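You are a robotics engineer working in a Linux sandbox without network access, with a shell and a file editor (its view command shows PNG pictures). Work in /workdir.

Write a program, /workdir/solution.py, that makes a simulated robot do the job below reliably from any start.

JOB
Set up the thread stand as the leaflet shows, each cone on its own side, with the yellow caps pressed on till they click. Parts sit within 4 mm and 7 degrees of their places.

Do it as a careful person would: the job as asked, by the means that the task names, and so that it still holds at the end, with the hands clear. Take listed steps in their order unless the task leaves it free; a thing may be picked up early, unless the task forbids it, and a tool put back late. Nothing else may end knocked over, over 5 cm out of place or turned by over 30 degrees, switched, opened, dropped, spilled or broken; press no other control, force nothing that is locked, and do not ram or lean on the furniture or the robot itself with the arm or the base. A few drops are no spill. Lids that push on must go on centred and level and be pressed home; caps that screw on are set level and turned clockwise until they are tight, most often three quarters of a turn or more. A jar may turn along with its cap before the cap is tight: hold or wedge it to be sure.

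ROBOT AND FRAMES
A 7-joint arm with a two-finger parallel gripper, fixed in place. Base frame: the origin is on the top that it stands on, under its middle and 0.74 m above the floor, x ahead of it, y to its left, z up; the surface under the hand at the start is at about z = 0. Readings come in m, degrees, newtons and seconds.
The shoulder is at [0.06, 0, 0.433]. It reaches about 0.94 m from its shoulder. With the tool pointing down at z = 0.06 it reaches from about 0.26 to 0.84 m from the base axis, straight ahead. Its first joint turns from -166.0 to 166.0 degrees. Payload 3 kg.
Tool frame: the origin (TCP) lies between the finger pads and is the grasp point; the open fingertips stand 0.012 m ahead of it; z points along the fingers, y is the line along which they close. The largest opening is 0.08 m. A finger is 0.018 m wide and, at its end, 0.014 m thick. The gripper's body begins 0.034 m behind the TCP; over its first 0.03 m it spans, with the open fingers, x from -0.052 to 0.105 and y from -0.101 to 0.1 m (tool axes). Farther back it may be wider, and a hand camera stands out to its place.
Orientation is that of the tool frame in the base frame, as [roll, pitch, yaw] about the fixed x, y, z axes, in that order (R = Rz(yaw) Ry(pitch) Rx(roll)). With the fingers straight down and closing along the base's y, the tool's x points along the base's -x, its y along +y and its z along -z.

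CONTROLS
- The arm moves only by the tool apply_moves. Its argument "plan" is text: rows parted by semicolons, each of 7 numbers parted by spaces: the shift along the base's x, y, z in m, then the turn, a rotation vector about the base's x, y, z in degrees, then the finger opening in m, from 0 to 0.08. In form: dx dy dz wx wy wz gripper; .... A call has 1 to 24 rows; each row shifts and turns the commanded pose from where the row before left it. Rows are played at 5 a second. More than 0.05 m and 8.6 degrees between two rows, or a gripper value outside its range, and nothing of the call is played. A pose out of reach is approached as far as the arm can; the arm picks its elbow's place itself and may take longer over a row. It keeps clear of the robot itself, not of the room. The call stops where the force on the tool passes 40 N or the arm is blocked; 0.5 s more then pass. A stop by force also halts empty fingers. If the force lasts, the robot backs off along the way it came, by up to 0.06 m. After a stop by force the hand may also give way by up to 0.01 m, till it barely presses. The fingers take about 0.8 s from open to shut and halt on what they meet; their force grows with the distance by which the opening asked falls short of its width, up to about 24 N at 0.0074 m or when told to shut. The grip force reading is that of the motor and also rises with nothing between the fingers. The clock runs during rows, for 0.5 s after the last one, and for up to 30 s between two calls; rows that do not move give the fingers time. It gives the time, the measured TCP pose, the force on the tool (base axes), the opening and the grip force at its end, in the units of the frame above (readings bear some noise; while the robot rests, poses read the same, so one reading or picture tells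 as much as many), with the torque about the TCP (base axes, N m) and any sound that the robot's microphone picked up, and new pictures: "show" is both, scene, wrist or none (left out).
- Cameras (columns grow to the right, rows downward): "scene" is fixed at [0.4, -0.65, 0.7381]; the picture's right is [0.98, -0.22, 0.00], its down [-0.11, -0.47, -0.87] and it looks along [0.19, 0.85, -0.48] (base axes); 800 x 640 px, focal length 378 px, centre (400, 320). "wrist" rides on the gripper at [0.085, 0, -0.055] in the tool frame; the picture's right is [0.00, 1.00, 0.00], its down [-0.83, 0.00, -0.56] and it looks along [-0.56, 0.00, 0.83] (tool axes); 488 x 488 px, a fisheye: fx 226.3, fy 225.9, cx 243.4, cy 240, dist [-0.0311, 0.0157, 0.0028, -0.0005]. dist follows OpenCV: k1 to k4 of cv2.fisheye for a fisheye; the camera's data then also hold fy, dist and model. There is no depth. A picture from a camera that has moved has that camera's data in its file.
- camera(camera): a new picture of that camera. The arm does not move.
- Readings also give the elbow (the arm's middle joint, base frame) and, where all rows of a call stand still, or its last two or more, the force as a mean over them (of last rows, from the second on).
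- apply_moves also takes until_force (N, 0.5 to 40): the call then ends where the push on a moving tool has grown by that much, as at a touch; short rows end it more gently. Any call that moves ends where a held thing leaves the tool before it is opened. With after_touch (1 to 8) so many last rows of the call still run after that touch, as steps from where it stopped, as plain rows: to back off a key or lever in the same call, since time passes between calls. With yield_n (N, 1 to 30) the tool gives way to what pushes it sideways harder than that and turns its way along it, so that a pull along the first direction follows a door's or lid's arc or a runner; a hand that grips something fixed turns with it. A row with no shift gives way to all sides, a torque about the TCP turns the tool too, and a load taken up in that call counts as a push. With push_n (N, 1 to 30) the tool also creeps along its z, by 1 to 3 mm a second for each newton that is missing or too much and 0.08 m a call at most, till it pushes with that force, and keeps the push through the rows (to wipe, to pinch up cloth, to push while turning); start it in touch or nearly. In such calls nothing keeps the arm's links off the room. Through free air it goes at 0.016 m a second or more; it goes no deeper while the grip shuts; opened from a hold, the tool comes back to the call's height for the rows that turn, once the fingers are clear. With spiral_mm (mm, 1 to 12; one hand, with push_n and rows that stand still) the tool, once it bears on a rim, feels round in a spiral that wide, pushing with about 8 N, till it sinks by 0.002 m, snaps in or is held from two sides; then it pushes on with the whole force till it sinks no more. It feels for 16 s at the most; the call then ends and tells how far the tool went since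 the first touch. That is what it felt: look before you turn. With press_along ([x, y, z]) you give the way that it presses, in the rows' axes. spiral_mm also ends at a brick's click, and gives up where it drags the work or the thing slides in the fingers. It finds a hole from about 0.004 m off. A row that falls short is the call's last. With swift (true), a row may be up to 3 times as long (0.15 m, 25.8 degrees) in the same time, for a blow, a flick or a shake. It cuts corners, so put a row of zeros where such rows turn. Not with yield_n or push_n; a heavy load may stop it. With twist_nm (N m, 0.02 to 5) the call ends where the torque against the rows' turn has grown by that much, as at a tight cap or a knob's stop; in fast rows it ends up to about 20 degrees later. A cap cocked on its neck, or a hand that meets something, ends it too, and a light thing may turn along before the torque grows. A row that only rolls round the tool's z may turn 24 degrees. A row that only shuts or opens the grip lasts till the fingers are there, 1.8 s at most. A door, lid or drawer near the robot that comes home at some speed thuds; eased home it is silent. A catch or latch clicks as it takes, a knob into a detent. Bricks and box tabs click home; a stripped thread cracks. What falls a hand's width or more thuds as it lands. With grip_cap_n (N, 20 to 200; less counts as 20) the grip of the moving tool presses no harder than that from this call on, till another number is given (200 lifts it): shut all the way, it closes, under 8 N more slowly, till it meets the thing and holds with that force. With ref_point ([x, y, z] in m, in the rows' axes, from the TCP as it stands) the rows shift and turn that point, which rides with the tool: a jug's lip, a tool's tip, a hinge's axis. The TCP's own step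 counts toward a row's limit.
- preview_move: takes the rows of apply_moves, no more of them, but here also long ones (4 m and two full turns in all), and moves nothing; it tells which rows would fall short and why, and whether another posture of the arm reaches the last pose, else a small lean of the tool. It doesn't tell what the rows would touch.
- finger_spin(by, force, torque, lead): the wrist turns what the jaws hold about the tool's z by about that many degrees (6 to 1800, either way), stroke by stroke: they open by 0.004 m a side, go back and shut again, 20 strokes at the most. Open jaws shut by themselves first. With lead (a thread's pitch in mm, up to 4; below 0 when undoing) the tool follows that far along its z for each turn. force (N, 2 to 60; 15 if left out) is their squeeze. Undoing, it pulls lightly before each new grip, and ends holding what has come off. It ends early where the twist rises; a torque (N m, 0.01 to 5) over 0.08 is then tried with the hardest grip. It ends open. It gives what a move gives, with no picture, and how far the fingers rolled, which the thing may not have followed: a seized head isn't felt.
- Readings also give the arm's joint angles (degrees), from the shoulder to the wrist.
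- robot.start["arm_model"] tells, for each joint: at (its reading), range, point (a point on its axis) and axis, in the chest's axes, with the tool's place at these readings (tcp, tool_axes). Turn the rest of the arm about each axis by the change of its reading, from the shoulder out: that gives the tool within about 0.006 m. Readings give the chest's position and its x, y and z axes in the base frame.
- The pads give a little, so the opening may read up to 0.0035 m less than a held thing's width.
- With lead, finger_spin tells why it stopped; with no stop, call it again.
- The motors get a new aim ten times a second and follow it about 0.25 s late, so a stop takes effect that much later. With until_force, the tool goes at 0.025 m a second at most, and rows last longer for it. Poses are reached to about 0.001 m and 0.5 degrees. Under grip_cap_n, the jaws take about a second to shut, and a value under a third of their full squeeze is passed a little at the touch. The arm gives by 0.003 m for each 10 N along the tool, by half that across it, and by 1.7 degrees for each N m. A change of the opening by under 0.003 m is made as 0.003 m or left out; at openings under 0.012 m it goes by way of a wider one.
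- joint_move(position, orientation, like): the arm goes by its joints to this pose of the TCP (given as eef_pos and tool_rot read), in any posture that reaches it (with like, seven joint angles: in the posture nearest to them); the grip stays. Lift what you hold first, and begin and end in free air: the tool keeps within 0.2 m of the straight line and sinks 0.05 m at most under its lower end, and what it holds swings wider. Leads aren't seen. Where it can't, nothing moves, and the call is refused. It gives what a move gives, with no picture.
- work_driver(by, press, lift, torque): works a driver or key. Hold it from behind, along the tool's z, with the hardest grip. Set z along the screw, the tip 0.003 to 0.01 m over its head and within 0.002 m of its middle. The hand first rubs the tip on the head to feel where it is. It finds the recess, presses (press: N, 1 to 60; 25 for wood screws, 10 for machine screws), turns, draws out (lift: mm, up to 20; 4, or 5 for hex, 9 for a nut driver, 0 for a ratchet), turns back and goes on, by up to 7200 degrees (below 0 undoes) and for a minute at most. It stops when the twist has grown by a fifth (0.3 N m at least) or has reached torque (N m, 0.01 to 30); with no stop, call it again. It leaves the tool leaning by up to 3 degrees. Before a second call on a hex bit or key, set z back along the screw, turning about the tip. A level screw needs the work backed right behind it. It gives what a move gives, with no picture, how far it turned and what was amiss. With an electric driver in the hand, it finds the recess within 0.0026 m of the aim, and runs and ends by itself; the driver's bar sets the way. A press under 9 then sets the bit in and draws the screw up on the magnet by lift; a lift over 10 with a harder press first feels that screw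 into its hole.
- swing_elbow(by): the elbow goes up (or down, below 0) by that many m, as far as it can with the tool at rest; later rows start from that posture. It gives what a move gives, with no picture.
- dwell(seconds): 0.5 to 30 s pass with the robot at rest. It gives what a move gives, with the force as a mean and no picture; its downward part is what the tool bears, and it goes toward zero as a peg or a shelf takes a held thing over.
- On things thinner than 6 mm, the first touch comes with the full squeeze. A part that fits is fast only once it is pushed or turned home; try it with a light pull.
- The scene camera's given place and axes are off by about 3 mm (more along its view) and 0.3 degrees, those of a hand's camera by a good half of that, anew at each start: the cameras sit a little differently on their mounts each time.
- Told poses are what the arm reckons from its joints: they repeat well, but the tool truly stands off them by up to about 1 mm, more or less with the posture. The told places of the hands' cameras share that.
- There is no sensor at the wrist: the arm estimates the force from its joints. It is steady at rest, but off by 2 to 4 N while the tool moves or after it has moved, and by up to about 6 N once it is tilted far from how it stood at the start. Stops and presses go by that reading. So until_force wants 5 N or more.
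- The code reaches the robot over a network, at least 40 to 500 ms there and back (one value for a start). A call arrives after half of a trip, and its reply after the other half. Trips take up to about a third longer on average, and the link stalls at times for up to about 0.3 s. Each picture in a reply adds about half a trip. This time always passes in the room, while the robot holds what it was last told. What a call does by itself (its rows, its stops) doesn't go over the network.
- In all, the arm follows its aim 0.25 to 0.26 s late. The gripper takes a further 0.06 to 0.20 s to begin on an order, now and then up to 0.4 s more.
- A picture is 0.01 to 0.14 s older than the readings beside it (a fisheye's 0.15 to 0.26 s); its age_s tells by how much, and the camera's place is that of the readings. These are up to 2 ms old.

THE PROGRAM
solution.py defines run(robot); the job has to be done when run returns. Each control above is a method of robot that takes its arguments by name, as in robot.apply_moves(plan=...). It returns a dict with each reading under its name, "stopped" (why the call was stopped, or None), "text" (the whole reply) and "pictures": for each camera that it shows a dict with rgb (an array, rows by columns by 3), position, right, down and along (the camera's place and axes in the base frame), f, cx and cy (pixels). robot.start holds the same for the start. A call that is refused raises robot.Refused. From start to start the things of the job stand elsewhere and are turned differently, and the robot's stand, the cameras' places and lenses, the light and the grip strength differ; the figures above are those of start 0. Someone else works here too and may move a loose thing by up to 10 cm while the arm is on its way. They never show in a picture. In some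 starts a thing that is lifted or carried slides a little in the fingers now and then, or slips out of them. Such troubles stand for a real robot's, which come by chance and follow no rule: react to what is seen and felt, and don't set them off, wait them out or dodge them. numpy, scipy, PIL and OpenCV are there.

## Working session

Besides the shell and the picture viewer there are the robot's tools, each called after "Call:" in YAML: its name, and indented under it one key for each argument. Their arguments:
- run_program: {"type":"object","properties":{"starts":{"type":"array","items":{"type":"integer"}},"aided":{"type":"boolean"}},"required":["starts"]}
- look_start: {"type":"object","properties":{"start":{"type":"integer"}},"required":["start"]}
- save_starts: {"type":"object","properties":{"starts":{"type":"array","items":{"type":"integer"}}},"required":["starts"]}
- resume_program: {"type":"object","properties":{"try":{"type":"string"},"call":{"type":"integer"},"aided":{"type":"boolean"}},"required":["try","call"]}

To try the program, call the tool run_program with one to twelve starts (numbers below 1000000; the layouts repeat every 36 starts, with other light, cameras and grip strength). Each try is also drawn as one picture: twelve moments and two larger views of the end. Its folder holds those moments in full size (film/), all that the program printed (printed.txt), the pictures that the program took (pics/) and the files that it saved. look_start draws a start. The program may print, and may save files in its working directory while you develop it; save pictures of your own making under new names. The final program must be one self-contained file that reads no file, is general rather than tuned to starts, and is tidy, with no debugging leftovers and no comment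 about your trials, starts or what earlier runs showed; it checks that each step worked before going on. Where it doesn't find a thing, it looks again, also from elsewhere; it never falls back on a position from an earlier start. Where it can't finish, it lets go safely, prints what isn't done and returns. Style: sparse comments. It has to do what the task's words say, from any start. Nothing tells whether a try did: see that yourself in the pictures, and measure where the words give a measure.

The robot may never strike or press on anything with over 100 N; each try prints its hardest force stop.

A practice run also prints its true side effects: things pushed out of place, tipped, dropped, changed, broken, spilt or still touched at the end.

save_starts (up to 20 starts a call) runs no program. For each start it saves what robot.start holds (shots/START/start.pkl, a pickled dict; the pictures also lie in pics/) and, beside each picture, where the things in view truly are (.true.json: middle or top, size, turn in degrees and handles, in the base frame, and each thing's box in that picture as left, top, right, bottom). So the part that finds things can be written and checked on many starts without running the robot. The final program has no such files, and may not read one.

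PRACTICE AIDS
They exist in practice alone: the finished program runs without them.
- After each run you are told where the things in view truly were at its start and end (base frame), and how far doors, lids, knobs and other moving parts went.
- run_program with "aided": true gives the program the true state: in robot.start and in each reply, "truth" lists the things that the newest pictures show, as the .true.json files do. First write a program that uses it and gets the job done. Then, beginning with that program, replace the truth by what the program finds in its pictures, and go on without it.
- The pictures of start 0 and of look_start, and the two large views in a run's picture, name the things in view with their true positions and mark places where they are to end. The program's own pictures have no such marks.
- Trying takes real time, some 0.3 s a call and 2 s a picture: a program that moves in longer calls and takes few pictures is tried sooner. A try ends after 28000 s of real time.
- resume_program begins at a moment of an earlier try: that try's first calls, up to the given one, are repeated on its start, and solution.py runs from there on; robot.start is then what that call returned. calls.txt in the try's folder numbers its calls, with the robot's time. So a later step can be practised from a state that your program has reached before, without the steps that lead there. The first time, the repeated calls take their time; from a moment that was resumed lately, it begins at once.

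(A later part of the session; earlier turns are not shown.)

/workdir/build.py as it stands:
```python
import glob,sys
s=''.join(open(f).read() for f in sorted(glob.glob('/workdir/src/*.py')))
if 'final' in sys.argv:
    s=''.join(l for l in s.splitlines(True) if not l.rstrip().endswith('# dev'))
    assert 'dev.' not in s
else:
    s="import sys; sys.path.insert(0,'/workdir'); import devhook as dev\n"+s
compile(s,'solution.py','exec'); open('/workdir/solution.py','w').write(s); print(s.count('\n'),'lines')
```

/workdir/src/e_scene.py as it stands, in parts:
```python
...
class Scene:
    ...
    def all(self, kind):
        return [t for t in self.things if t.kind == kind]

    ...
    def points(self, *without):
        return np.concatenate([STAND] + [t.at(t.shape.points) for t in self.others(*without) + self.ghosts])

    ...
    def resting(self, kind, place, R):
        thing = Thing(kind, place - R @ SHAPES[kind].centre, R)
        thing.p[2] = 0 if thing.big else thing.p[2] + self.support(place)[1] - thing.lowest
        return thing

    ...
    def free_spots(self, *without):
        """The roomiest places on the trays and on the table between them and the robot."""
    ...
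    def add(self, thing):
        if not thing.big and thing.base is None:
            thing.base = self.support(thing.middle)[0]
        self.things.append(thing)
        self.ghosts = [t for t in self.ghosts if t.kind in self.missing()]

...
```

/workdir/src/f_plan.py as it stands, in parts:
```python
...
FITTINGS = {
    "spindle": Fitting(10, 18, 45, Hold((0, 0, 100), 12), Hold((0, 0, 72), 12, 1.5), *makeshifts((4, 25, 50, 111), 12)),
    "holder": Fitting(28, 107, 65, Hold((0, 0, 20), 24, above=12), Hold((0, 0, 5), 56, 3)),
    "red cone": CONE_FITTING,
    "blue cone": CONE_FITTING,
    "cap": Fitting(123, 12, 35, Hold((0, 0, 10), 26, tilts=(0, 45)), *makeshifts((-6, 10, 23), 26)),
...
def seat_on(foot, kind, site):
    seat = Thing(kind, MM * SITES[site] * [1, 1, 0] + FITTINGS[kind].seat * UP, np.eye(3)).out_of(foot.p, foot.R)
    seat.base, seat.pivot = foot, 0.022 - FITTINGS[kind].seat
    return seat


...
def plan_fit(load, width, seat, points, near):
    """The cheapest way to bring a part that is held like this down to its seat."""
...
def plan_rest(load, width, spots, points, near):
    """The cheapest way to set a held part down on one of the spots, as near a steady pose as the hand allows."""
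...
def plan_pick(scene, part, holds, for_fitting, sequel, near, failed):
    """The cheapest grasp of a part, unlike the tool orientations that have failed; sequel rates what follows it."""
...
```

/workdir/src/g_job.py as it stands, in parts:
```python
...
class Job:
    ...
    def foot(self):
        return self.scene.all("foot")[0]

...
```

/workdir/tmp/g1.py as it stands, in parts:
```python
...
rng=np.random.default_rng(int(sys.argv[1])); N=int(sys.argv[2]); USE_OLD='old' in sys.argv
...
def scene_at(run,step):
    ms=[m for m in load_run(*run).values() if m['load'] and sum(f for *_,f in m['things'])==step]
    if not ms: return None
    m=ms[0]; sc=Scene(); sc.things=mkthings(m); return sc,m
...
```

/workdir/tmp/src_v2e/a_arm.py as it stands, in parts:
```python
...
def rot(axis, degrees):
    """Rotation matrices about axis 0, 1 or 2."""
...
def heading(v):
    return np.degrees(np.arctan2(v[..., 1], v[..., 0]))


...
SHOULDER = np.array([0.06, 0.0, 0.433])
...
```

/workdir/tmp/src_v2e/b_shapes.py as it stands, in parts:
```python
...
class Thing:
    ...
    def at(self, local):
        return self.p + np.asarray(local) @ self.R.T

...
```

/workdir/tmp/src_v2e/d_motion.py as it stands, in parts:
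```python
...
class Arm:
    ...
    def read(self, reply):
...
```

```bash
cd /workdir; cat src/e_scene.py; cat src/b_shapes.py
```

```text
# ---------------------------------------------------------------- what is where

COUNTS = {"spindle tray": 1, "cone tray": 1, "foot": 1, "leaflet": 1, "red cone": 1, "blue cone": 1,
          "holder": 2, "cap": 2, "guide": 1, "spindle": 2, "mast": 1}
FLOORS = {"spindle tray": 0.004, "cone tray": 0.004, "foot": 0.01}
RODS = {"spindle": ROUND_SLEEVES, "mast": SQUARE_SLEEVE[None]}
CREDIBLE = {"leaflet": 0.5, "spindle tray": 0.35, "cone tray": 0.3, "foot": 0.4, "spindle": 0.18, "mast": 0.22}
RESTING_LEANS = {"red cone": (0, 95, 180), "blue cone": (0, 95, 180), "holder": (0, 90, 137, 180), "cap": (0, 90, 180),
                 "guide": (0, 167, -90), "spindle": (90,), "mast": (90,)}
PROPPED_LEANS = {"red cone": (15, 80, 110), "blue cone": (15, 80, 110), "holder": (15, 35, 160), "cap": (25, 155),
                 "guide": (12, -12, 180), "spindle": (70, 82, 98, 110), "mast": (70, 82, 98, 110)}


def credible(kind):
    return CREDIBLE.get(kind, 0.42)


def all_yaws(kind):
    return np.arange(0, SHAPES[kind].symmetry or 1, 10)


def best_first(found):
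    return sorted(found, key=lambda f: -f[0])


def in_sleeves(kind, tray):
    """Poses of rods that would stand in the tray's sleeves."""
    return [Thing(kind, tray.at(MM * s * [1, 1, 0]) + FLOORS[tray.kind] * UP, tray.R, 0.012) for s in RODS[kind]]


def rods_in_sleeves(kind, tray, views, others):
    """These poses fitted to the views, with their agreements."""
    rods = in_sleeves(kind, tray)
    for rod in rods:
        fit(rod, views, others, spread(1, 1, 0, 1, 1), 2.5, pivot=rod.at(rod.pivot * UP))
    return [(agreement(rod, views, others)[0], rod) for rod in rods]


def hole_down(cap, views):
    """The cap's pose, turned over if the views show its hole at the other end."""
    votes = 0.0
    for pose, sign in ((cap, -1), (cap.turned_over(), 1)):
        for view in views:
            facing = pose.R[:, 2] @ unit(pose.p - view.origin)
            hole, ring = (view.project(pose.at(disc(radius) @ [EX, EY])) for radius in (0.002, 0.0085))
            if facing > 0.2 and view.shows(ring).all():
                light = view.features[2]
                darker = np.median(sample(light, ring)) - np.percentile(sample(light, hole), 25)
                votes += sign * facing * sample(view.member(YELLOW), ring).mean() ** 2 * (min(darker, 0.7) - 0.3)
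    dev.log("   hole votes", round(votes, 2))  # dev
    return cap.turned_over() if votes > 0.03 else cap


class Scene:
    """The things that are known, and as ghosts those that weren't seen again where they had been."""

    def __init__(self):
        self.things, self.ghosts, self.held = [], [], None

    def all(self, kind):
        return [t for t in self.things if t.kind == kind]

    def missing(self):
        return [kind for kind, count in COUNTS.items() if len(self.all(kind)) + (kind == self.held) < count]

    def others(self, *these):
        return [t for t in self.things if t not in these]

    def points(self, *without):
        return np.concatenate([STAND] + [t.at(t.shape.points) for t in self.others(*without) + self.ghosts])

    def support(self, p):
        """The tray or foot under a point, if any, and the height of the floor there."""
        for t in self.things:
            if t.kind in FLOORS and (abs((p - t.p) @ t.R) < t.shape.box[1])[:2].all():
                return t, t.p[2] + FLOORS[t.kind]
        return None, 0.0

    def resting(self, kind, place, R):
        thing = Thing(kind, place - R @ SHAPES[kind].centre, R)
        thing.p[2] = 0 if thing.big else thing.p[2] + self.support(place)[1] - thing.lowest
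        return thing

    def can_rest(self, thing, propped):
        """Whether the thing stays out of the floors and touches one, with something under it if it needs a prop."""
        corners = thing.at(thing.shape.corners)
        height = min(p[2] - self.support(p)[1] for p in corners[np.argsort(corners[:, 2])[::4]])
        if not propped:
            return abs(height) < 0.005
        points, own = self.points(), thing.at(thing.shape.points)
        points = points[(points[:, 2] > 0.006) & (norm(points - thing.middle) < thing.shape.radius + 0.01)]
        return height > -0.005 and norm(points[:, None] - own).min(initial=1) < 0.011

    def on_table(self, places, kinds):
        """Which of the places are surely on the table, as they lie between the robot and things of these kinds."""
        corners = np.vstack([SHOULDER] + [t.at(t.shape.corners) for t in self.things if t.kind in kinds])
        hull = cv2.convexHull(corners[:, :2].astype(np.float32))
        return np.array([cv2.pointPolygonTest(hull, tuple(p[:2]), True) > 0.04 for p in places], bool)

    def free_spots(self, *without):
        """The roomiest places on the trays and on the table between them and the robot."""
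        points, rated = self.points(*without), []
        places = grid(span(0, 0.8, 0.04), span(-0.8, 0.8, 0.04))
        for x, y in places[self.on_table(places, FLOORS)]:
            base, floor = self.support(np.array([x, y, 0]))
            room = norm(points[:, :2] - [x, y])[points[:, 2] > floor + 0.001].min()
            if room > 0.05 and (base is None or base.kind != "foot"):
                rated.append((min(room, 0.1) + 0.02 * bool(base) - abs(np.hypot(x, y) - 0.53) / 5, [x, y, floor]))
        return np.array([spot for _, spot in best_first(rated)[:10]]).reshape(-1, 3)

    def add(self, thing):
        if not thing.big and thing.base is None:
            thing.base = self.support(thing.middle)[0]
        self.things.append(thing)
        self.ghosts = [t for t in self.ghosts if t.kind in self.missing()]

    def lose(self, thing):
        self.things.remove(thing)
        self.ghosts.append(thing)

    def move(self, thing, pose, riders=False):
        """Give the thing a new pose; what is fitted to it goes along, and with riders all that rests on it."""
        for rider in self.things:
            if rider.base is thing and (riders or rider.fitted):
                moved = rider.within(thing.p, thing.R).out_of(pose.p, pose.R)
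                rider.p, rider.R = moved.p, moved.R
        thing.p, thing.R = pose.p, pose.R

    def refined(self, thing, views, reach=4.0):
        """The thing's pose fitted to the views within the freedom that it has, and its agreement."""
        trial, others = thing.copy(), self.others(thing)
        turns = 3 if thing.shape.symmetry or thing.lean > 8 else 0
        if thing.pivot is None:
            fit(trial, views, others, spread(4, 4, rz=turns), reach, pivot=trial.middle)
        else:
            fit(trial, views, others, spread(0.8, 0.8, 0.3, 1.5, 1.5, turns), reach, pivot=trial.at(thing.pivot * UP))
        return agreement(trial, views, others)[0], trial

    def in_view(self, thing, views, share):
        near = [v for v in views if norm(thing.middle - v.origin) < 0.55 + thing.shape.radius]
        return agreement(thing, near, self.things)[1] > share

    def shows(self, thing, view):
        """Whether the view shows the thing well, and where it is known to be."""
        if not self.in_view(thing, [view], 0.4):
            return False
        score, pose = self.refined(thing, [view])
        return score > credible(thing.kind) and norm(pose.middle - thing.middle) < 0.008

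    def follow(self, thing, views, share=0.3, margin=0.0):
        """Update a thing's pose from the views; tells whether it is there, or None if they can't show that."""
        if not self.in_view(thing, views, share):
            return None
        score, pose = self.refined(thing, views)
        dev.found("follow", pose, score, "" if score > credible(thing.kind) + margin else "DOUBT")  # dev
        if score < credible(thing.kind) + margin:
            return False
        if thing.kind == "foot" or not thing.big or self.in_view(thing, views, 0.7):
            self.move(thing, pose)
        return True

    def loose_near(self, point, radius):
        return [t for kind in COUNTS for t in self.all(kind)
                if not t.fitted and norm((t.middle - point)[:2]) < radius + t.shape.radius]

    def relocate(self, thing, views):
        """Update a tray, the foot or the leaflet, searching around if it has been moved."""
        if self.follow(thing, views, 0.4, 0.08) is False:
            others = [t for t in self.others(thing) if t.base is not thing]
            score, pose = settle(thing, views, others, 0.114, 0.006, np.arange(-45, 46, 7.5), keep=3)[0]
            dev.found("  search", pose, score)  # dev
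            if score > max(self.refined(thing, views)[0] + 0.1, credible(thing.kind) + 0.05):
                self.move(thing, pose, riders=True)

    def recheck(self, views, point):
        """Update the loose things round a point; those that aren't plainly in their places count as missing again."""
        for thing in self.loose_near(point, 0.17):
            if thing.big:
                self.relocate(thing, views)
            elif self.follow(thing, views, 0.45, 0.08 if thing.kind == "guide" else 0.15) is False:
                self.lose(thing)

    def upright(self, kind, place, views):
        thing = self.resting(kind, place, np.eye(3))
        radius = 0.006 if kind in RODS else max(0.015, thing.shape.radius * 0.55)
        score, pose = settle(thing, views, self.things, radius, radius / 6, all_yaws(kind), keep=3)[0]
        if kind == "spindle tray" and score > credible(kind):
            ways = pose, Thing(kind, pose.p, rot(2, 180) @ pose.R)
            rods = [sum(f[0] for rod in RODS for f in rods_in_sleeves(rod, way, views, self.things)) for way in ways]
            pose = ways[np.argmax(rods)]
        return score, pose

    def fallen(self, kind, place, direction, views):
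        """The way of lying about near a place that explains the most edges, and its agreement."""
        found = [(-np.inf, 0.0, self.resting(kind, place, np.eye(3)))]
        for lean in RESTING_LEANS[kind] + PROPPED_LEANS[kind]:
            thing = self.resting(kind, place, rot(0, lean))
            radius = max(0.018, thing.shape.radius * 0.55)
            if kind in RODS:
                step, yaws = 0.003, direction + 90 + grid((0, 180), span(-9, 9, 3)).sum(1)
            else:
                step, yaws = radius / 6, np.arange(0, thing.shape.symmetry or (360 if lean % 180 else 1), 15)
            for _, flat in settle(thing, views, self.things, radius, step, yaws, keep=2):
                free = flat.copy()
                fit(free, views, self.things, spread(5, 5, 5, 7, 7, 5), 4, pivot=free.middle, rounds=3)
                for pose, propped in ((flat, lean in PROPPED_LEANS[kind]), (free, True)):
                    if self.can_rest(pose, propped) and not self.overlaps(pose):
                        score, _, edges = agreement(pose, views, self.things)
                        score -= 0.05 * propped
                        found.append(((score - 0.8 * credible(kind)) * edges, score, pose))
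        return best_first(found)[0][1:]

    def candidates(self, kind, views, near, radius):
        """Poses for a thing of the kind with their agreements: upright ones, or any within the radius of a place."""
        ghosts = [self.refined(t, views) for t in self.ghosts if t.kind == kind and self.in_view(t, views, 0.3)]
        found = [(score + 0.04, pose) for score, pose in ghosts]
        any_pose = near is not None and kind in RESTING_LEANS
        for foot in self.all("foot") if kind == "leaflet" else []:
            for facing in rot(2, all_yaws(kind)):
                found += settle(Thing(kind, foot.p + facing @ (0.3 * EY), facing), views, self.things, 0.08, 0.01)
        if kind in RODS:
            found += [f for tray in self.all("spindle tray") for f in rods_in_sleeves(kind, tray, views, self.things)]
            if not any_pose:
                return found
            standing = self.resting(kind, near, np.eye(3))
            place = settle(standing, views, self.things, 0.111, 0.003, all_yaws(kind)[::3])[0][1].middle
            if all(norm((place - rod.middle)[:2]) > 0.015 for _, rod in found):
                found.append(self.upright(kind, place, views))
        size, tried = SHAPES[kind].radius, []
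        for view in views:
            patches = [(place, direction) for place, direction in blobs(kind, view, self.things)
                       if not any_pose or norm(place - near) < radius
                       and amid_table(place[:2] + disc(size + 0.015), views, self.things)]
            for place, direction in patches[:4]:
                if all(norm(place - other) > max(0.008, size / 5) for other in tried):
                    tried.append(place)
                    found.append(self.fallen(kind, place, direction, views) if any_pose
                                 else self.upright(kind, place, views))
        return found

    def overlaps(self, thing):
        if thing.big:
            return any(t.big and norm((t.middle - thing.middle)[:2]) < 0.15 for t in self.things)
        return any(t.contains(thing.at(thing.shape.core)).mean() > 0.12 for t in self.things)

    def discover(self, views, near=None, radius=np.inf):
        """Look for the missing things in the views; returns those that were found."""
        new = []
        for kind in self.missing():
            for score, thing in best_first(self.candidates(kind, views, near, radius)):
                if kind == "cap" and near is not None:
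                    thing = hole_down(thing, views)
                needed = 0.33 if kind in RODS and thing.pivot is None else credible(kind)
                take = score > needed and kind in self.missing() and not self.overlaps(thing)
                if take and kind in FLOORS:
                    ring = thing.at(1.13 * thing.shape.solids[0].edges[:, :3])[:, :2]
                    take = amid_table(ring, views, self.things, 0.55)
                dev.found("discover", thing, score, take)  # dev
                if take:
                    self.add(thing)
                    new.append(thing)
        return new


def pose_in_hand(load, view, others, expected):
    """The held part's pose in the tool frame, after any slide or swing between the pads, and its agreement."""
    p, R = view.tool_p, view.tool_R
    is_rod = load.kind in RODS
    view.carried = []

    def fitted(pose):
        axes = np.column_stack([np.cross(R[:, 1], pose.R[:, 2]), R[:, 1], pose.R[:, 2]])
        along, swing = (0.3, 0.2) if is_rod else (1.5, 1.0 if load.kind == "guide" else 0.4)
        fit(pose, [view], others, spread(0.15, 0.7, along, 0.3, swing, 0.7 * bool(load.shape.symmetry)), 3, axes, p)
        return agreement(pose, [view], others)[0], pose

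    score, best = fitted(load.out_of(p, R))
    dev.found("held", best, score)  # dev
    if not is_rod:
        slides, trials = np.arange(-0.02, 0.0121, 0.0005), []
        for pitch in span(-24, 24, 3) if load.kind == "guide" or score < expected - 0.2 else (0,):
            trial = load.out_of(p, R @ rot(1, pitch))
            scores = sweep(trial, [view], others, slides[:, None] * UP, 0.001, UP) - 3 * abs(slides) - abs(pitch) / 200
            trial.p += slides[scores.argmax()] * UP
            trials.append((scores.max(), trial))
        other, slid = best_first([fitted(trial) for _, trial in best_first(trials)[:3]])[0]
        if other > score + 0.07:
            dev.found("  slid", slid, other)  # dev
            score, best = other, slid
    view.carried = [best]
    return best.within(p, R), score


# ---------------------------------------------------------------- the things' shapes (mm; origin under the middle)

COLOURS = ("table", "red", "blue", "yellow", "green", "tan", "white", "dark", "grey", "hole", "card", "steel", "hand")
TABLE, RED, BLUE, YELLOW, GREEN, TAN, WHITE, DARK, GREY, HOLE, CARD, STEEL, HAND = range(len(COLOURS))


def disc(radius, n=32):
    a = np.arange(n) * 2 * np.pi / n
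    return radius * 2 / (1 + np.cos(np.pi / n)) * np.stack([np.cos(a), np.sin(a)], 1)


def rectangle(width, depth, corner=0.0):
    signs = np.array([[1, 1], [-1, 1], [-1, -1], [1, -1.0]])
    if not corner:
        return signs * [width / 2, depth / 2]
    a = np.radians(90 * np.arange(4)[:, None] + np.linspace(0, 90, 6))
    arcs = corner * np.stack([np.cos(a), np.sin(a)], -1)
    return (arcs + (signs * [width / 2 - corner, depth / 2 - corner])[:, None]).reshape(-1, 2)


class Solid:
    """A convex prism or frustum, with points along its edges."""

    def __init__(self, colour, outline, z0, z1, taper=1.0, at=(0, 0, 0), R=np.eye(3), mark=False, step=4.0):
        self.colour, self.mark = colour, mark
        at = np.append(at, 0)[:3]
        low, high = (MM * (np.column_stack([outline * k, np.full(len(outline), z)]) @ R.T + at)
                     for k, z in ((1, z0), (taper, z1)))
        sides = unit(np.cross(np.roll(low, -1, 0) - low, high - low))
        axis = R[:, 2]
        self.normals = np.vstack([sides, axis, -axis])
        self.offsets = (self.normals * np.vstack([low, high[0], low[0]])).sum(1)
        self.corners = np.vstack([low, high])
        self.centre = self.corners.mean(0)
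        self.radius = norm(self.corners - self.centre).max()
        edges = []
        for i, side in enumerate(sides):
            j = (i + 1) % len(sides)
            edges.append((high[i], high[j], side, axis))
            if not mark:
                edges += [(low[i], low[j], side, -axis), (low[j], high[j], side, sides[j])]
        rows = []
        for a, b, n1, n2 in edges:
            count = max(1, int(round(norm(b - a) / (step * MM))))
            rows += [np.r_[a + (b - a) * (k + 0.5) / count, unit(b - a), n1, n2, norm(b - a) / count]
                     for k in range(count)]
        self.edges = np.array(rows)

    def entry(self, origin, rays, shrink=0.0):
        """How far each ray goes before it enters, infinite for a miss."""
        slope = rays @ self.normals.T
        slope[abs(slope) < 1e-9] = 1e-9
        t = (self.offsets - shrink - self.normals @ origin) / slope
        near = np.where(slope < 0, t, 0).max(1)
        return np.where(near < np.where(slope > 0, t, np.inf).min(1), near, np.inf)


class Shape:
    def __init__(self, solids, symmetry, extra=None):
        self.solids, self.symmetry = solids, symmetry
        self.colour = solids[0].colour
        self.edges = np.vstack([s.edges for s in solids])
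        self.owner = np.concatenate([np.full(len(s.edges), i) for i, s in enumerate(solids)])
        self.corners = np.vstack([s.corners for s in solids])
        self.box = np.array([self.corners.min(0), self.corners.max(0)])
        self.centre = self.box.mean(0)
        self.radius = norm(self.corners - self.centre).max()
        self.height = self.corners[:, 2].max()
        self.core = np.vstack([0.6 * s.edges[:, :3] + 0.4 * s.centre for s in solids if not s.mark])
        points = np.vstack([self.corners, self.edges[:, :3]] + ([] if extra is None else [extra]))
        self.points = points[np.unique(np.floor(points / 0.008), axis=0, return_index=True)[1]]


def mark(colour, outline, z, at=(0, 0), R=np.eye(3)):
    return Solid(colour, outline, z - 0.5, z + 0.05, at=at, R=R, mark=True, step=2.5)


def cone_shape(colour):
    return Shape([Solid(colour, disc(26), 3, 74, 0.75), Solid(colour, disc(25), 0, 3, 1.04),
                  Solid(colour, disc(19.5), 74, 76, 0.95), Solid(TAN, disc(11.3), 76, 80),
                  mark(HOLE, disc(6.8, 16), 80), mark(HOLE, disc(13), 0, R=rot(0, 180))], 0)


def guide_shape():
    solids = [Solid(GREEN, rectangle(19.5, 19.5), 0, 17, step=2.5), mark(HOLE, rectangle(8.6, 8.6), 17)]
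    for side in (-1, 1):
        eye = np.array([55.0 * side, -56.0])
        solids += [Solid(GREEN, rectangle(62, 7), 0, 6, at=0.52 * eye, R=rot(2, heading(eye))),
                   Solid(WHITE, disc(8, 16), 0, 6, at=eye)]
    return Shape(solids, 360)


def tray_shape(colour, extra=()):
    solids = [Solid(colour, rectangle(220, 240, 10), 0, 4, step=10)]
    for angle, reach, length in ((0, 120, 204), (90, 110, 224), (180, 120, 204), (270, 110, 224)):
        R = rot(2, angle)
        solids.append(Solid(colour, rectangle(length, 3), 4, 14, at=R @ [0, reach - 1.5, 0], R=R, step=8))
    return Shape(solids + list(extra), 360 if extra else 180)


ROUND_SOCKETS = np.array([[-55.0, -18, 28], [55, -18, 28]])
SQUARE_SOCKET = np.array([0.0, 38, 36])
ROUND_SLEEVES = np.array([[-70.0, 70, 28], [0, 70, 28]])
SQUARE_SLEEVE = np.array([70.0, 70, 28])
LEAFLET_LEAN = rot(0, 60)
SHAPES = {
    "spindle": Shape([Solid(STEEL, disc(6, 20), 0, 113), Solid(STEEL, disc(4, 12), 113, 124, step=2.5),
                      Solid(STEEL, disc(4, 12), 124, 125, 0.78)], 0),
    "holder": Shape([Solid(WHITE, disc(28), 1, 10), Solid(WHITE, disc(27), 0, 1, 28 / 27),
                     Solid(WHITE, disc(12.5, 24), 10, 28, 0.73),
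                     mark(HOLE, disc(6.5, 16), 28), mark(HOLE, disc(6.5, 16), 0, R=rot(0, 180))], 0),
    "red cone": cone_shape(RED),
    "blue cone": cone_shape(BLUE),
    "cap": Shape([Solid(YELLOW, disc(12.9), 1.4, 13.8), Solid(YELLOW, disc(12.9), 13.8, 15.8),
                  Solid(YELLOW, disc(12.9), 15.8, 17, 0.55), Solid(YELLOW, disc(11.4), 0, 1.4, 12.9 / 11.4),
                  mark(HOLE, disc(4.5, 12), 0, R=rot(0, 180))], 0),
    "mast": Shape([Solid(STEEL, rectangle(12, 12), 0, 155), Solid(STEEL, rectangle(8, 8), 155, 173, step=2)], 90),
    "guide": guide_shape(),
    "foot": Shape(
        [Solid(DARK, rectangle(199.5, 120, 19), 1, 8.5, step=6)]
        + [Solid(DARK, disc(15, 24), 9.5, s[2], at=s[:2]) for s in ROUND_SOCKETS]
        + [mark(HOLE, disc(6.5, 20), s[2], s[:2]) for s in ROUND_SOCKETS]
        + [Solid(DARK, rectangle(25, 25), 9.5, 36, at=SQUARE_SOCKET[:2]),
           mark(HOLE, rectangle(12.6, 12.6), 36, SQUARE_SOCKET[:2])], 360),
    "spindle tray": tray_shape(TAN, [Solid(TAN, disc(11, 20), 4, 28, at=s[:2]) for s in ROUND_SLEEVES]
                               + [Solid(TAN, rectangle(22, 22), 4, 28, at=SQUARE_SLEEVE[:2])]),
    "cone tray": tray_shape(GREY),
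    "leaflet": Shape([Solid(CARD, rectangle(420, 300), -2, 0, at=(0, -20, 134), R=LEAFLET_LEAN, step=12),
                      Solid(CARD, rectangle(420, 190), 0, 2, at=(0, 1), step=20)], 360,
                     MM * (grid(span(-210, 210, 18), span(-148, 148, 18), [0]) @ LEAFLET_LEAN.T + [0, -20, 134])),
}


class Thing:
    """A shape at a pose. It rests on base; if it sits in a socket, it can lean about the height pivot."""

    def __init__(self, kind, p, R, pivot=None):
        self.kind, self.shape = kind, SHAPES[kind]
        self.p, self.R = np.array(p, float), np.array(R, float)
        self.base, self.pivot, self.fitted = None, pivot, False

    def at(self, local):
        return self.p + np.asarray(local) @ self.R.T

    def copy(self):
        return Thing(self.kind, self.p, self.R, self.pivot)

    def turned_over(self):
        return Thing(self.kind, self.top, self.R @ rot(0, 180))

    def out_of(self, p, R):
        """The thing, given in the frame at p and R, in the base frame."""
        return Thing(self.kind, p + R @ self.p, R @ self.R)

    def within(self, p, R):
        return Thing(self.kind, (self.p - p) @ R, R.T @ self.R)

    @property
    def middle(self):
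        return self.at(self.shape.centre)

    @property
    def top(self):
        return self.at(self.shape.height * UP)

    @property
    def lowest(self):
        return self.at(self.shape.corners)[:, 2].min()

    @property
    def big(self):
        return self.shape.radius > 0.1

    @property
    def lean(self):
        return np.degrees(np.arccos(np.clip(self.R[2, 2], -1, 1)))

    def contains(self, points):
        local = (points - self.p) @ self.R
        return np.any([(local @ s.normals.T < s.offsets).all(1) for s in self.shape.solids], 0)

    def trace(self, origin, rays, shrink=0.0):
        """Distance to the first hit along each ray, and the colour there."""
        depth, colour = np.full(len(rays), np.inf), np.zeros(len(rays), int)
        origin, rays = (origin - self.p) @ self.R, rays @ self.R
        for solid in [self.shape] + self.shape.solids:
            to = solid.centre - origin
            near = np.nonzero(to @ to - np.maximum(rays @ to, 0) ** 2 < solid.radius ** 2)[0]
            if solid is self.shape:
                if not len(near):
                    break
            elif len(near):
                t = solid.entry(origin, rays[near], shrink)
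                first = t < depth[near]
                depth[near[first]], colour[near[first]] = t[first], solid.colour
        return depth, colour
```

```bash
cd /workdir; cat tmp/g1.py; grep LIMIT tmp/g4_1.txt tmp/g4_2.txt; grep STUCK tmp/g4_1.txt tmp/g4_2.txt; nproc
```

```text
# planning bench: random fallen poses near the foot; direct grasp? freed by drags (pure translations)?
exec(open('/workdir/dev.py').read()); exec(open('/workdir/tmp/old_drag.py').read())
rng=np.random.default_rng(int(sys.argv[1])); N=int(sys.argv[2]); USE_OLD='old' in sys.argv
RUNS=[(40,s) for s in (86,87,88,89,90,93,94,95,96,97,98)]+[(33,s) for s in (62,63,64,65,66,67,68,69,71,72,73)]
def scene_at(run,step):
    ms=[m for m in load_run(*run).values() if m['load'] and sum(f for *_,f in m['things'])==step]
    if not ms: return None
    m=ms[0]; sc=Scene(); sc.things=mkthings(m); return sc,m
def graspable(sc,part,q):
    rest=lambda part,load,width: plan_rest(load,width,sc.free_spots(part),sc.points(part),q).cost
    return np.isfinite(plan_pick(sc,part,FITTINGS[part.kind].holds,False,rest,q,[]).cost)
def case():
    while True:
        run=RUNS[rng.integers(len(RUNS))]; step=int(rng.integers(10)); r=scene_at(run,step)
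        if not r: continue
        sc,m=r; kind=m['load'][0]; foot=sc.all('foot')[0]
        for _ in range(50):
            place=foot.p+rot(2,rng.uniform(0,360))@EX*0.22*np.sqrt(rng.uniform())
            R=rot(2,rng.uniform(0,360))@rot(0,rng.choice(RESTING_LEANS[kind]))@rot(2,rng.uniform(0,360)*(SHAPES[kind].symmetry==0))
            part=sc.resting(kind,place,R); pts=part.at(part.shape.points)
            if len({sc.support(p)[1] for p in pts})>1: continue
            P=sc.points(); P=P[P[:,2]>part.lowest+0.002]
            if norm(P[:,None]-pts).min()<0.006 or any(t.contains(pts+0.002*UP).any() for t in sc.things): continue
            leaf=sc.all('leaflet')[0]
            if ((pts-leaf.p)@leaf.R)[:,1].max()>-0.095: continue
            sc.add(part); return run,step,sc,part
if __name__=='__main__':
  for i in range(N):
    run,step,sc,part=case(); foot=sc.all('foot')[0]; loc=lambda:np.round((part.middle-foot.p)@foot.R*1000).astype(int)
    q=np.array([heading(foot.p-SHOULDER),0,0,140,0,40,-45.]); t0=time.time()
    head=f"{sys.argv[1]}/{i} {run[1]} step {step} {part.kind} at {loc()} lean {part.lean:.0f} dir {wrap(heading(part.R[:,2])-heading(foot.R[:,0]),180):.0f}"
    if graspable(sc,part,q): print(head,'DIRECT',flush=True); continue
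    p0=part.p.copy(); res=[]
    for planner,limit in ((old_drag,3),(plan_drag,9))[0 if USE_OLD else 1:]:
        part.p=p0.copy(); out='LIMIT'; tried=[]
        for n in range(limit):
            tried.append(part.middle); press=planner(sc,part,q,*([np.array(tried)] if planner is plan_drag else []))
            if np.isinf(press.cost): out=f'STUCK{n}'; break
            part.p=part.p+press.stroke; part.p[2]+=sc.support(part.middle)[1]-part.lowest
            if graspable(sc,part,q): out=f'FREED{n+1}'; break
        res.append(f'{planner.__name__} {out} {loc()[:2]}')
    print(head,'|',' | '.join(res),'%.0fs'%(time.time()-t0),flush=True)
tmp/g4_1.txt:1/2 94 spindle [  44 -130] -24 [  -5 -165] [ -65 -159] [ -95 -162] [   2 -188] [  60 -172] [  81 -193] [ -19 -185] [  72 -142] [ -28 -134] LIMIT 11s
tmp/g4_1.txt:1/12 86 spindle [-110 -100] 0 [ -19 -141] [  36 -166] [ -61 -141] [-158 -116] [-187 -109] [ -90 -134] [-148 -119] [ -51 -144] [ -59 -173] LIMIT 11s
tmp/g4_1.txt:1/15 68 spindle [ -89 -149] 0 [ -46 -191] [  14 -196] [ -83 -170] [-180 -145] [-234 -119] [-292 -104] [-192 -112] [-150 -155] [ -53 -181] LIMIT 12s
tmp/g4_1.txt:1/28 95 spindle [ -88 -100] 0 [  -6 -157] [  43 -191] [ -57 -183] [  43 -191] [  73 -189] [  13 -184] [ 104 -141] [ 200 -115] [ 260 -120] LIMIT 9s
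tmp/g4_1.txt:1/29 95 spindle [-118 -151] -25 [ -19 -143] [  72 -185] [ -25 -159] [ -82 -175] [  17 -166] [ -80 -140] [-137 -156] [ -38 -164] [  59 -138] LIMIT 11s
tmp/g4_1.txt:1/40 202 spindle [ -36 -175] 43 [  19 -150] [  78 -155] [  57 -176] [ -42 -185] [  57 -176] [ -42 -185] [  57 -176] [ -42 -185] [  57 -176] LIMIT 10s
tmp/g4_2.txt:2/4 94 spindle [ 160 -126] -17 [  64 -152] [  42 -173] [ -12 -198] [ -66 -173] [  33 -164] [  76 -207] [ -21 -181] [  76 -155] [ -21 -129] LIMIT 9s
tmp/g4_2.txt:2/16 68 spindle [  38 -156] 70 [ -20 -172] [ -80 -167] [-107 -179] [-132 -234] [-158 -330] [-149 -430] [ -53 -456] [-149 -430] [ -53 -456] LIMIT 10s
tmp/g4_2.txt:2/17 94 spindle [ -75 -190] 54 [ -20 -165] [  39 -170] [  97 -154] [  -2 -163] [  97 -154] [  -2 -163] [  97 -154] [  -2 -163] [  97 -154] LIMIT 10s
tmp/g4_2.txt:2/28 203 spindle [ 108 -192] 71 [ 134 -289] [  92 -331] [ 113 -352] [ 121 -253] [ 137 -195] [ 111 -291] [  86 -388] [ -11 -414] [-111 -405] LIMIT 9s
tmp/g4_2.txt:2/41 203 spindle [-124 -199] 79 [-140 -257] [-148 -357] [-122 -453] [ -26 -427] [  71 -401] [  96 -347] [  71 -401] [ 125 -376] [ 109 -318] LIMIT 12s
tmp/g4_2.txt:2/8 96 spindle [-129 -100] 0 STUCK 2s
2
```

```bash
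cd /workdir; cat src/d_motion.py; diff <(cat tmp/src_v2d/f_plan.py) src/f_plan.py | head -120
```

```text
# ---------------------------------------------------------------- moving

CAMERA = np.array([0.085, 0.0, -0.055])
SWIVELS = (0, 30, -30, 60, -60)


class Trouble(Exception):
    """A step went wrong, and the scene needs a new look."""


def tool_axes(yaw, tilt):
    return rot(2, yaw) @ rot(1, tilt) @ DOWN


def way_out(R):
    """The direction in which an empty hand leaves a grasp."""
    return unit(UP - R[..., 2])


def best_postures(p, R, points, near):
    """The best posture for each pose, and its cost."""
    n = len(SWIVELS)
    seeds = np.concatenate([seed_postures(p, R, swivel) for swivel in SWIVELS])
    q, reached = inverse(np.tile(p, (n, 1)), np.tile(R, (n, 1, 1)), seeds)
    cost = np.where(reached, posture_cost(q, points), np.inf) + norm(q - near) / 600
    best = cost.reshape(n, -1).argmin(0) * len(p) + np.arange(len(p))
    return q[best], cost[best]


def rate_strokes(p, R, strokes, gap, boxes, points, near):
    """Costs of straight strokes from poses with the given gaps, and the postures at their far ends."""
    for part in (0.3, 0.6, 1.0):
        gap = np.minimum(gap, hand_clearance(p + part * strokes, R, boxes, points))
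    cost, postures = np.full(len(p), np.inf), np.zeros((len(p), 7))
    free = np.nonzero(gap > 0.002)[0]
    if len(free):
        low, low_cost = best_postures(p[free], R[free], points, near)
        postures[free], reached = inverse(p[free] + strokes[free], R[free], low)
        high_cost = np.where(reached, posture_cost(postures[free], points), np.inf)
        cost[free] = low_cost + high_cost / 2 + 5 * np.maximum(1 - gap[free] / 0.02, 0) ** 2
    return cost, postures


def carrying_clearance(p, R, opening, load, points):
    gap = hand_clearance(p, R, hand_boxes(opening), points)
    if load:
        gap = np.minimum(gap, hand_clearance(p + R @ load.p, R @ load.R, load.shape.box[None], points))
    return gap


def route(start, goal, opening, load, points, margin=0.03):
    """Postures by which the arm and its load get to the goal clear of the points, or None."""
    def gaps(q):
        p, R = forward(q)[:2]
        links = np.minimum(*arm_clearance(q, points)) + 0.01
        return np.minimum(carrying_clearance(p, R, opening, load, points), links), p

    end_gaps, ends = gaps(np.array([start, goal]))

    def clear(a, b):
        gap, p = gaps(a + span(0, 1, 2 / max(abs(b - a).max(), 2))[:, None] * (b - a))
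        aside = norm((p[:, None] - ends) * [1, 1, 0])
        needed = (np.minimum(end_gaps - 0.004, 0.7 * end_gaps) + 4 * margin * aside).min(1)
        return (gap > np.minimum(needed, margin)).all()

    def raised(q):
        p, R = forward(q)[:2]
        out = (p - SHOULDER) * [1, 1, 0]
        inward = unit(out) * np.clip((0.47 - norm(out)) / 0.2, -1, 1)
        shifts = np.array([rise * (UP + pull * inward) for rise in (0.04, 0.08, 0.14, 0.22, 0.3) for pull in (0, 0.6)])
        found, reached = inverse(p + shifts, np.tile(R, (len(shifts), 1, 1)), np.tile(q, (len(shifts), 1)))
        return [(norm(shift), [via]) for shift, via in zip(shifts[reached], found[reached])]

    def detours(q):
        near = np.clip(q + scatter.normal(0, 25, (60, 7)), LIMITS[:, 0] + 10, LIMITS[:, 1] - 10)
        gap, p = gaps(near)
        return sorted(near[(gap > 0.08) & (p[:, 2] < 0.5)], key=lambda via: norm(via - q))[:5]

    scatter = np.random.default_rng(0)
    if clear(start, goal):
        return [goal]
    ups, downs = ([(0, [])] + [(cost, via) for cost, via in raised(q) if clear(q, via[0])] for q in (start, goal))
    pairs = sorted(((a + b, up, down) for a, up in ups for b, down in downs), key=lambda pair: pair[0])
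    for _, up, down in pairs[1:]:
        if clear((up + [start])[0], (down + [goal])[0]):
            return up + down + [goal]
    for _, up, down in pairs[::4] + pairs[-1:]:
        a, b = (up + [start])[0], (down + [goal])[0]
        for via in [via[0] for _, via in raised((a + b) / 2)[1::2]] + detours((a + b) / 2):
            if clear(a, via) and clear(via, b):
                return up + [via] + down + [goal]
    return route(start, goal, opening, load, points, margin / 2) if margin > 0.01 else None


class Arm:
    def __init__(self, robot):
        self.robot, self.opening, self.clicks = robot, 0.08, 0
        self.read(robot.start)
        self.aim = self.p, self.R

    def read(self, reply):
        self.p = np.array(reply["eef_pos"], float)
        self.R = Rotation.from_euler("xyz", reply["tool_rot"], degrees=True).as_matrix()
        self.q = np.array(reply["joint angles"], float)
        self.width, self.force = reply["grip_width"], np.array(reply["ft_force"], float)
        self.clicks += any(word in reply.get("text", "") for word in ("snap", "click"))
        self.slipped = "left the tool" in str(reply.get("stopped"))
        dev.reply(reply)  # dev
        return not reply.get("stopped")

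    def slide(self, p, R=None, step=0.03, **options):
        """Move the tool straight to a pose; tells whether it got there."""
        R = self.aim[1] if R is None else R
        shift, swing = p - self.aim[0], np.degrees(turn_between(self.aim[1], R))
        rows = int(np.clip(np.ceil(max(norm(shift) / step, norm(swing) / 6)), 1, 24))
        row = " ".join(f"{v:.6f}" for v in np.r_[shift / rows, swing / rows, self.opening])
        arrived = self.read(self.robot.apply_moves(plan="; ".join([row] * rows), **options))
        self.aim = (p, R) if arrived else (self.p, self.R)
        return arrived

    def shift(self, by, **options):
        return self.slide(self.aim[0] + by, **options)

    def relax(self):
        """Stop pushing."""
        self.slide(self.p)

    def grip(self, opening):
        self.opening = min(opening, 0.08)
        self.shift(np.zeros(3))

    def joint_move(self, q):
        """Tells whether the arm got to the posture; None if it refused."""
        p, R = forward(q)[:2]
        angles = Rotation.from_matrix(R).as_euler("xyz", degrees=True)
        try:
            reply = self.robot.joint_move(position=p.tolist(), orientation=angles.tolist(), like=q.tolist())
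        except self.robot.Refused:
            dev.log("REFUSED", np.round(self.q), np.round(q), sys.exc_info()[1])  # dev
            return None
        arrived = self.read(reply)
        self.aim = (p, R) if arrived else (self.p, self.R)
        return arrived

    def swing(self, start, goal):
        """Move by the joints, in pieces so short that the arm takes no way of its own."""
        p, R = forward(np.linspace(start, goal, 21))[:2]
        plain = norm(p - np.linspace(p[0], p[-1], 21)).max() < 0.15 and p[:, 2].min() > p[[0, -1], 2].min() - 0.035
        arrived = self.joint_move(goal) if plain else None
        if arrived is None and abs(goal - start).max() > 20:
            self.swing(start, (start + goal) / 2)
            self.swing((start + goal) / 2, goal)
        elif not (self.slide(p[-1], R[-1], until_force=15) if arrived is None else arrived):
            raise Trouble("the part slipped out" if self.slipped else "the arm was stopped on its way")

    def picture(self):
        reply = self.robot.apply_moves(plan=f"0 0 0 0 0 0 {self.opening:.6f}", show="wrist")
        self.read(reply)
        return reply["pictures"]["wrist"]
45c45,46
< DRAG = 0.045
---
> DRAGS = (0.03, 0.06, 0.1)
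> CELL, MAP = 0.004, 100
104c105
<     """The cheapest way to set a held part down on one of the spots, as upright as the hand allows."""
---
>     """The cheapest way to set a held part down on one of the spots, as near a steady pose as the hand allows."""
111c112,113
<     for lean in sorted(range(-144, 145, 8), key=abs):
---
>     steady = np.array([0, 90, -90] if load.kind in RODS else [0])
>     for off, lean in sorted((abs(steady - lean).min(), lean) for lean in range(-144, 145, 6)):
117a120
>         gap = np.minimum(gap, hand_clearance(p + R @ load.p, R @ load.R, load.shape.box[None], raised, -np.inf))
122c125
<             askew = abs(lean) / 6 + 3 * (abs(lean) > 50) + 10 * (abs(lean) > 115)
---
>             askew = off / 6 + 3 * (off > 50) + 10 * (off > 115)
169a173
>     cost += rate_strokes(p, R, np.tile(stroke * [1, 1, 0], (len(p), 1)), gap, boxes, points, near)[0] / 2
174,180c178,215
< def plan_drag(scene, part, near):
<     """A way to press on top of a part and draw it towards the open."""
<     points, own = scene.points(part), part.at(part.shape.points)
<     walls = points[(points[:, 2] > part.lowest + 0.003) & (norm(points - part.middle) < 0.3), :2]
< 
<     def room(shift):
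<         return norm(walls - (own + shift)[:, None, :2]).min(1, initial=0.08)
---
> def sliding_room(scene, part):
>     """A map, centred on a part, of the places to which it can be slid."""
>     def shadow(corners):
>         cells = np.round((corners - part.middle)[:, 1::-1] / CELL).astype(np.int32) + MAP
>         return cv2.fillConvexPoly(np.zeros((2 * MAP + 1, 2 * MAP + 1), np.uint8), cv2.convexHull(cells), 1)
> 
>     own, lowest = part.at(part.shape.corners), part.lowest
>     solids = [t.at(solid.corners) for t in scene.others(part) for solid in t.shape.solids]
>     walls = np.max([shadow(c) for c in solids if c[:, 2].max() > lowest + 0.003 and c[:, 2].min() < own[:, 2].max()], 0)
>     free = 1 - cv2.dilate(walls, shadow(own)[MAP - 25:MAP + 26, MAP - 25:MAP + 26])
>     reach = norm((np.indices(free.shape).transpose(1, 2, 0) - MAP) * CELL + (part.middle - SHOULDER)[:2])
>     free[abs(reach - 0.54) > max(abs(reach[MAP, MAP] - 0.54), 0.26)] = 0
>     labels = cv2.connectedComponents(cv2.circle(free, (MAP, MAP), 4, 1, -1), connectivity=4)[1]
>     return labels == labels[MAP, MAP]
> 
> 
> def way_to_open(scene, part, points, tried):
>     """For each cell of that map, how far it is to an untried place where the hand has room to grip the part."""
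>     free = sliding_room(scene, part)
>     cells = np.argwhere(free[::3, ::3]) * 3
>     shifts = np.pad(cells - MAP, ((0, 0), (0, 1))) * CELL
>     places, way = part.middle + shifts, np.full(free.shape, np.inf)
>     new = scene.on_table(places, [*FLOORS, "leaflet"]) & (norm(places[:, None] - tried).min(1) > 0.04)
>     if not new.any():
>         return way
>     cells, shifts = cells[new], shifts[new]
>     spots = part.at(np.outer((0.1, 0.5, 0.9) if part.kind in RODS else 0.5, part.shape.height * UP))
>     spots[:, 2] = np.maximum(spots[:, 2], part.lowest + 0.014)
>     yaws = heading(part.R[:, 2]) + np.arange(0, 360, 180 if 45 < part.lean < 135 else 45)
>     boxes = hand_boxes(FITTINGS[part.kind].holds[0].width + 0.012)
>     raised = points[points[:, 2] > part.lowest + 0.002]
>     gap = np.max([hand_clearance(spot + shifts, np.tile(R, (len(shifts), 1, 1)), boxes, raised, -np.inf)
>                   for spot in spots for R in tool_axes(yaws, 0)], 0)
>     way[tuple(cells[gap > min(0.01 * len(tried), gap.max() - 0.002)].T)] = 0
>     for steps in range(1, 2 * MAP):
>         reached = cv2.dilate((way < steps).astype(np.uint8), cv2.getStructuringElement(cv2.MORPH_ELLIPSE, (5, 5)))
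>         way[(reached > 0) & free & np.isinf(way)] = steps
>     return way * 2 * CELL
182,183d216
<     def gain(shift):
<         return room(shift).mean() + room(shift).min() - max(abs(norm((part.middle + shift)[:2]) - 0.55), 0.15) / 2
184a218,225
> def plan_drag(scene, part, near, tried):
>     """A way to press on top of a part and draw it towards the open."""
>     points = scene.points(part)
>     way = way_to_open(scene, part, points, tried)
>     strokes = np.concatenate([rot(2, np.arange(0, 360, 10)) @ EX * length for length in DRAGS])
>     cells = np.round(span(0, 1, 0.04)[:, None, None] * strokes[:, :2] / CELL).astype(int) + MAP
>     along = way[cells[..., 0], cells[..., 1]]
>     left = np.where(np.isfinite(along).all(0) & (along[-1] < way[MAP, MAP]), along[-1], np.inf)
187,190c228,229
<     strokes = [s for s in rot(2, np.arange(0, 360, 20)) @ (DRAG * EX)
<                if min(room(k * s).min() for k in span(0.2, 1, 0.2)) > min(room(0).min(), 0.006) - 0.001]
<     for stroke in sorted(strokes, key=gain, reverse=True)[:4]:
<         press = plan_press(tops[np.isfinite(tops[:, 2])], stroke, points, near)
---
>     for i in np.argsort(left + norm(strokes) / 4)[:min(np.isfinite(left).sum(), 12)]:
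>         press = plan_press(tops[np.isfinite(tops[:, 2])], strokes[i], points, near)
```

```bash
cd /workdir; python3 build.py; cat > tmp/g5.py <<'EOF'
# why is a lying spindle in the open not graspable?
exec(open('/workdir/tmp/g1.py').read().split("if __name__")[0])
for run,step in (((33,68),0),((33,68),1),((42,203),0),((42,203),1),((40,95),0),((40,94),0),((40,94),1),((40,86),0),((40,86),1)):
    r=scene_at(run,step)
    if not r: continue
    sc,m=r; leaf=sc.all('leaflet')[0]; foot=sc.all('foot')[0]
    q=np.array([heading(foot.p-SHOULDER),0,0,140,0,40,-45.])
    part=sc.resting('spindle',leaf.at([-.149,-.43,0]),leaf.R@rot(2,160)@rot(0,90)@rot(2,rng.uniform(0,360))); sc.add(part)
    rest=lambda part,load,width: plan_rest(load,width,sc.free_spots(part),sc.points(part),q).cost
    fitc=lambda part,load,width: plan_fit(load,width,seat_on(foot,'spindle','right'),sc.points(part),q).cost
    a=plan_pick(sc,part,FITTINGS['spindle'].holds,False,lambda *_:0,q,[])
    b=plan_pick(sc,part,FITTINGS['spindle'].holds,False,rest,q,[])
    c=plan_pick(sc,part,FITTINGS['spindle'].holds,True,fitc,q,[])
    print(run,step,np.round(part.middle,3),'spots',len(sc.free_spots(part)),'none %.1f rest %.1f fit %.1f'%(a.cost,b.cost,c.cost),flush=True)
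EOF
python3 tmp/g5.py 1 1
```

```text
2042 lines
(33, 68) 0 [0.468 0.364 0.006] spots 0 none 3.2 rest inf fit 2.6
(33, 68) 1 [0.468 0.364 0.006] spots 0 none 3.3 rest inf fit 3.7
(42, 203) 0 [ 0.521 -0.01   0.006] spots 0 none 6.1 rest inf fit 6.5
(42, 203) 1 [ 0.521 -0.01   0.006] spots 0 none 4.5 rest inf fit 5.7
(40, 95) 0 [ 0.521 -0.01   0.006] spots 0 none 6.2 rest inf fit 6.6
(40, 94) 0 [0.449 0.061 0.006] spots 0 none 5.5 rest inf fit inf
(40, 94) 1 [0.449 0.061 0.006] spots 0 none 5.5 rest inf fit inf
(40, 86) 0 [0.551 0.368 0.006] spots 4 none 4.6 rest 4.7 fit 4.6
(40, 86) 1 [0.551 0.368 0.006] spots 4 none 4.7 rest 4.4 fit 4.7
```

```bash
cd /workdir; diff tmp/src_v2d/e_scene.py src/e_scene.py; diff tmp/src_v2d/g_job.py src/g_job.py; grep -n "STAND" src/a_arm.py; grep -n "def mkthings" -A14 dev.py; grep -n "def grid" -A6 src/a_arm.py
```

```text
95a96,101
>     def on_table(self, places, kinds):
>         """Which of the places are surely on the table, as they lie between the robot and things of these kinds."""
>         corners = np.vstack([SHOULDER] + [t.at(t.shape.corners) for t in self.things if t.kind in kinds])
>         hull = cv2.convexHull(corners[:, :2].astype(np.float32))
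>         return np.array([cv2.pointPolygonTest(hull, tuple(p[:2]), True) > 0.04 for p in places], bool)
> 
98,99d103
<         floors = [t for t in self.things if t.kind in FLOORS]
<         hull = cv2.convexHull(np.vstack([SHOULDER] + [t.at(t.shape.corners) for t in floors])[:, :2].astype(np.float32))
101,106c105,110
<         for x, y in grid(span(0, 0.8, 0.04), span(-0.8, 0.8, 0.04)):
<             if cv2.pointPolygonTest(hull, (x, y), True) > 0.04:
<                 base, floor = self.support(np.array([x, y, 0]))
<                 room = norm(points[points[:, 2] > floor + 0.001, :2] - [x, y]).min()
<                 if room > 0.05 and (base is None or base.kind != "foot"):
<                     rated.append((min(room, 0.1) + 0.02 * bool(base) - abs(np.hypot(x, y) - 0.53) / 5, [x, y, floor]))
---
>         places = grid(span(0, 0.8, 0.04), span(-0.8, 0.8, 0.04))
>         for x, y in places[self.on_table(places, FLOORS)]:
>             base, floor = self.support(np.array([x, y, 0]))
>             room = norm(points[:, :2] - [x, y])[points[:, 2] > floor + 0.001].min()
>             if room > 0.05 and (base is None or base.kind != "foot"):
>                 rated.append((min(room, 0.1) + 0.02 * bool(base) - abs(np.hypot(x, y) - 0.53) / 5, [x, y, floor]))
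23c23
<         self.match, self.tries, self.drags, self.failed_grasps = 0.0, 0, 0, []
---
>         self.match, self.tries, self.dragged_from, self.failed_grasps = 0.0, 0, [], []
231,232c231,232
<         press = plan_drag(self.scene, part, self.arm.q)
<         if np.isinf(press.cost) or not self.drags:
---
>         press = plan_drag(self.scene, part, self.arm.q, np.array(self.dragged_from + [part.middle]))
>         if np.isinf(press.cost):
234c234
<         self.drags -= 1
---
>         self.dragged_from.append(part.middle)
526c526
<         self.drags, self.failed_grasps = 3, []
---
>         self.dragged_from, self.failed_grasps = [], []
571a572
>     dev.restore(job)  # dev
69:STAND = np.concatenate([
48:def mkthings(m):
49-    out=[]
50-    for k,p,R,f in m['things']:
51-        t=Thing(k,p,R); t.fitted=f; out.append(t)
52-    return out
53-def mkmount(m):
54-    mount=Mount(m['pic'],m['p'],m['R']); mount.error=m['mount'].copy()
55-    if 'place' in m: mount.place,mount.axes=m['place'],m['axes']
56-    return mount
50:def grid(*axes):
51-    return np.stack(np.meshgrid(*axes, indexing="ij"), -1).reshape(-1, len(axes))
52-
53-
54-def span(low, high, step):
55-    return np.linspace(low, high, int(np.ceil(abs(high - low) / step - 1e-9)) + 1)
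56-
```

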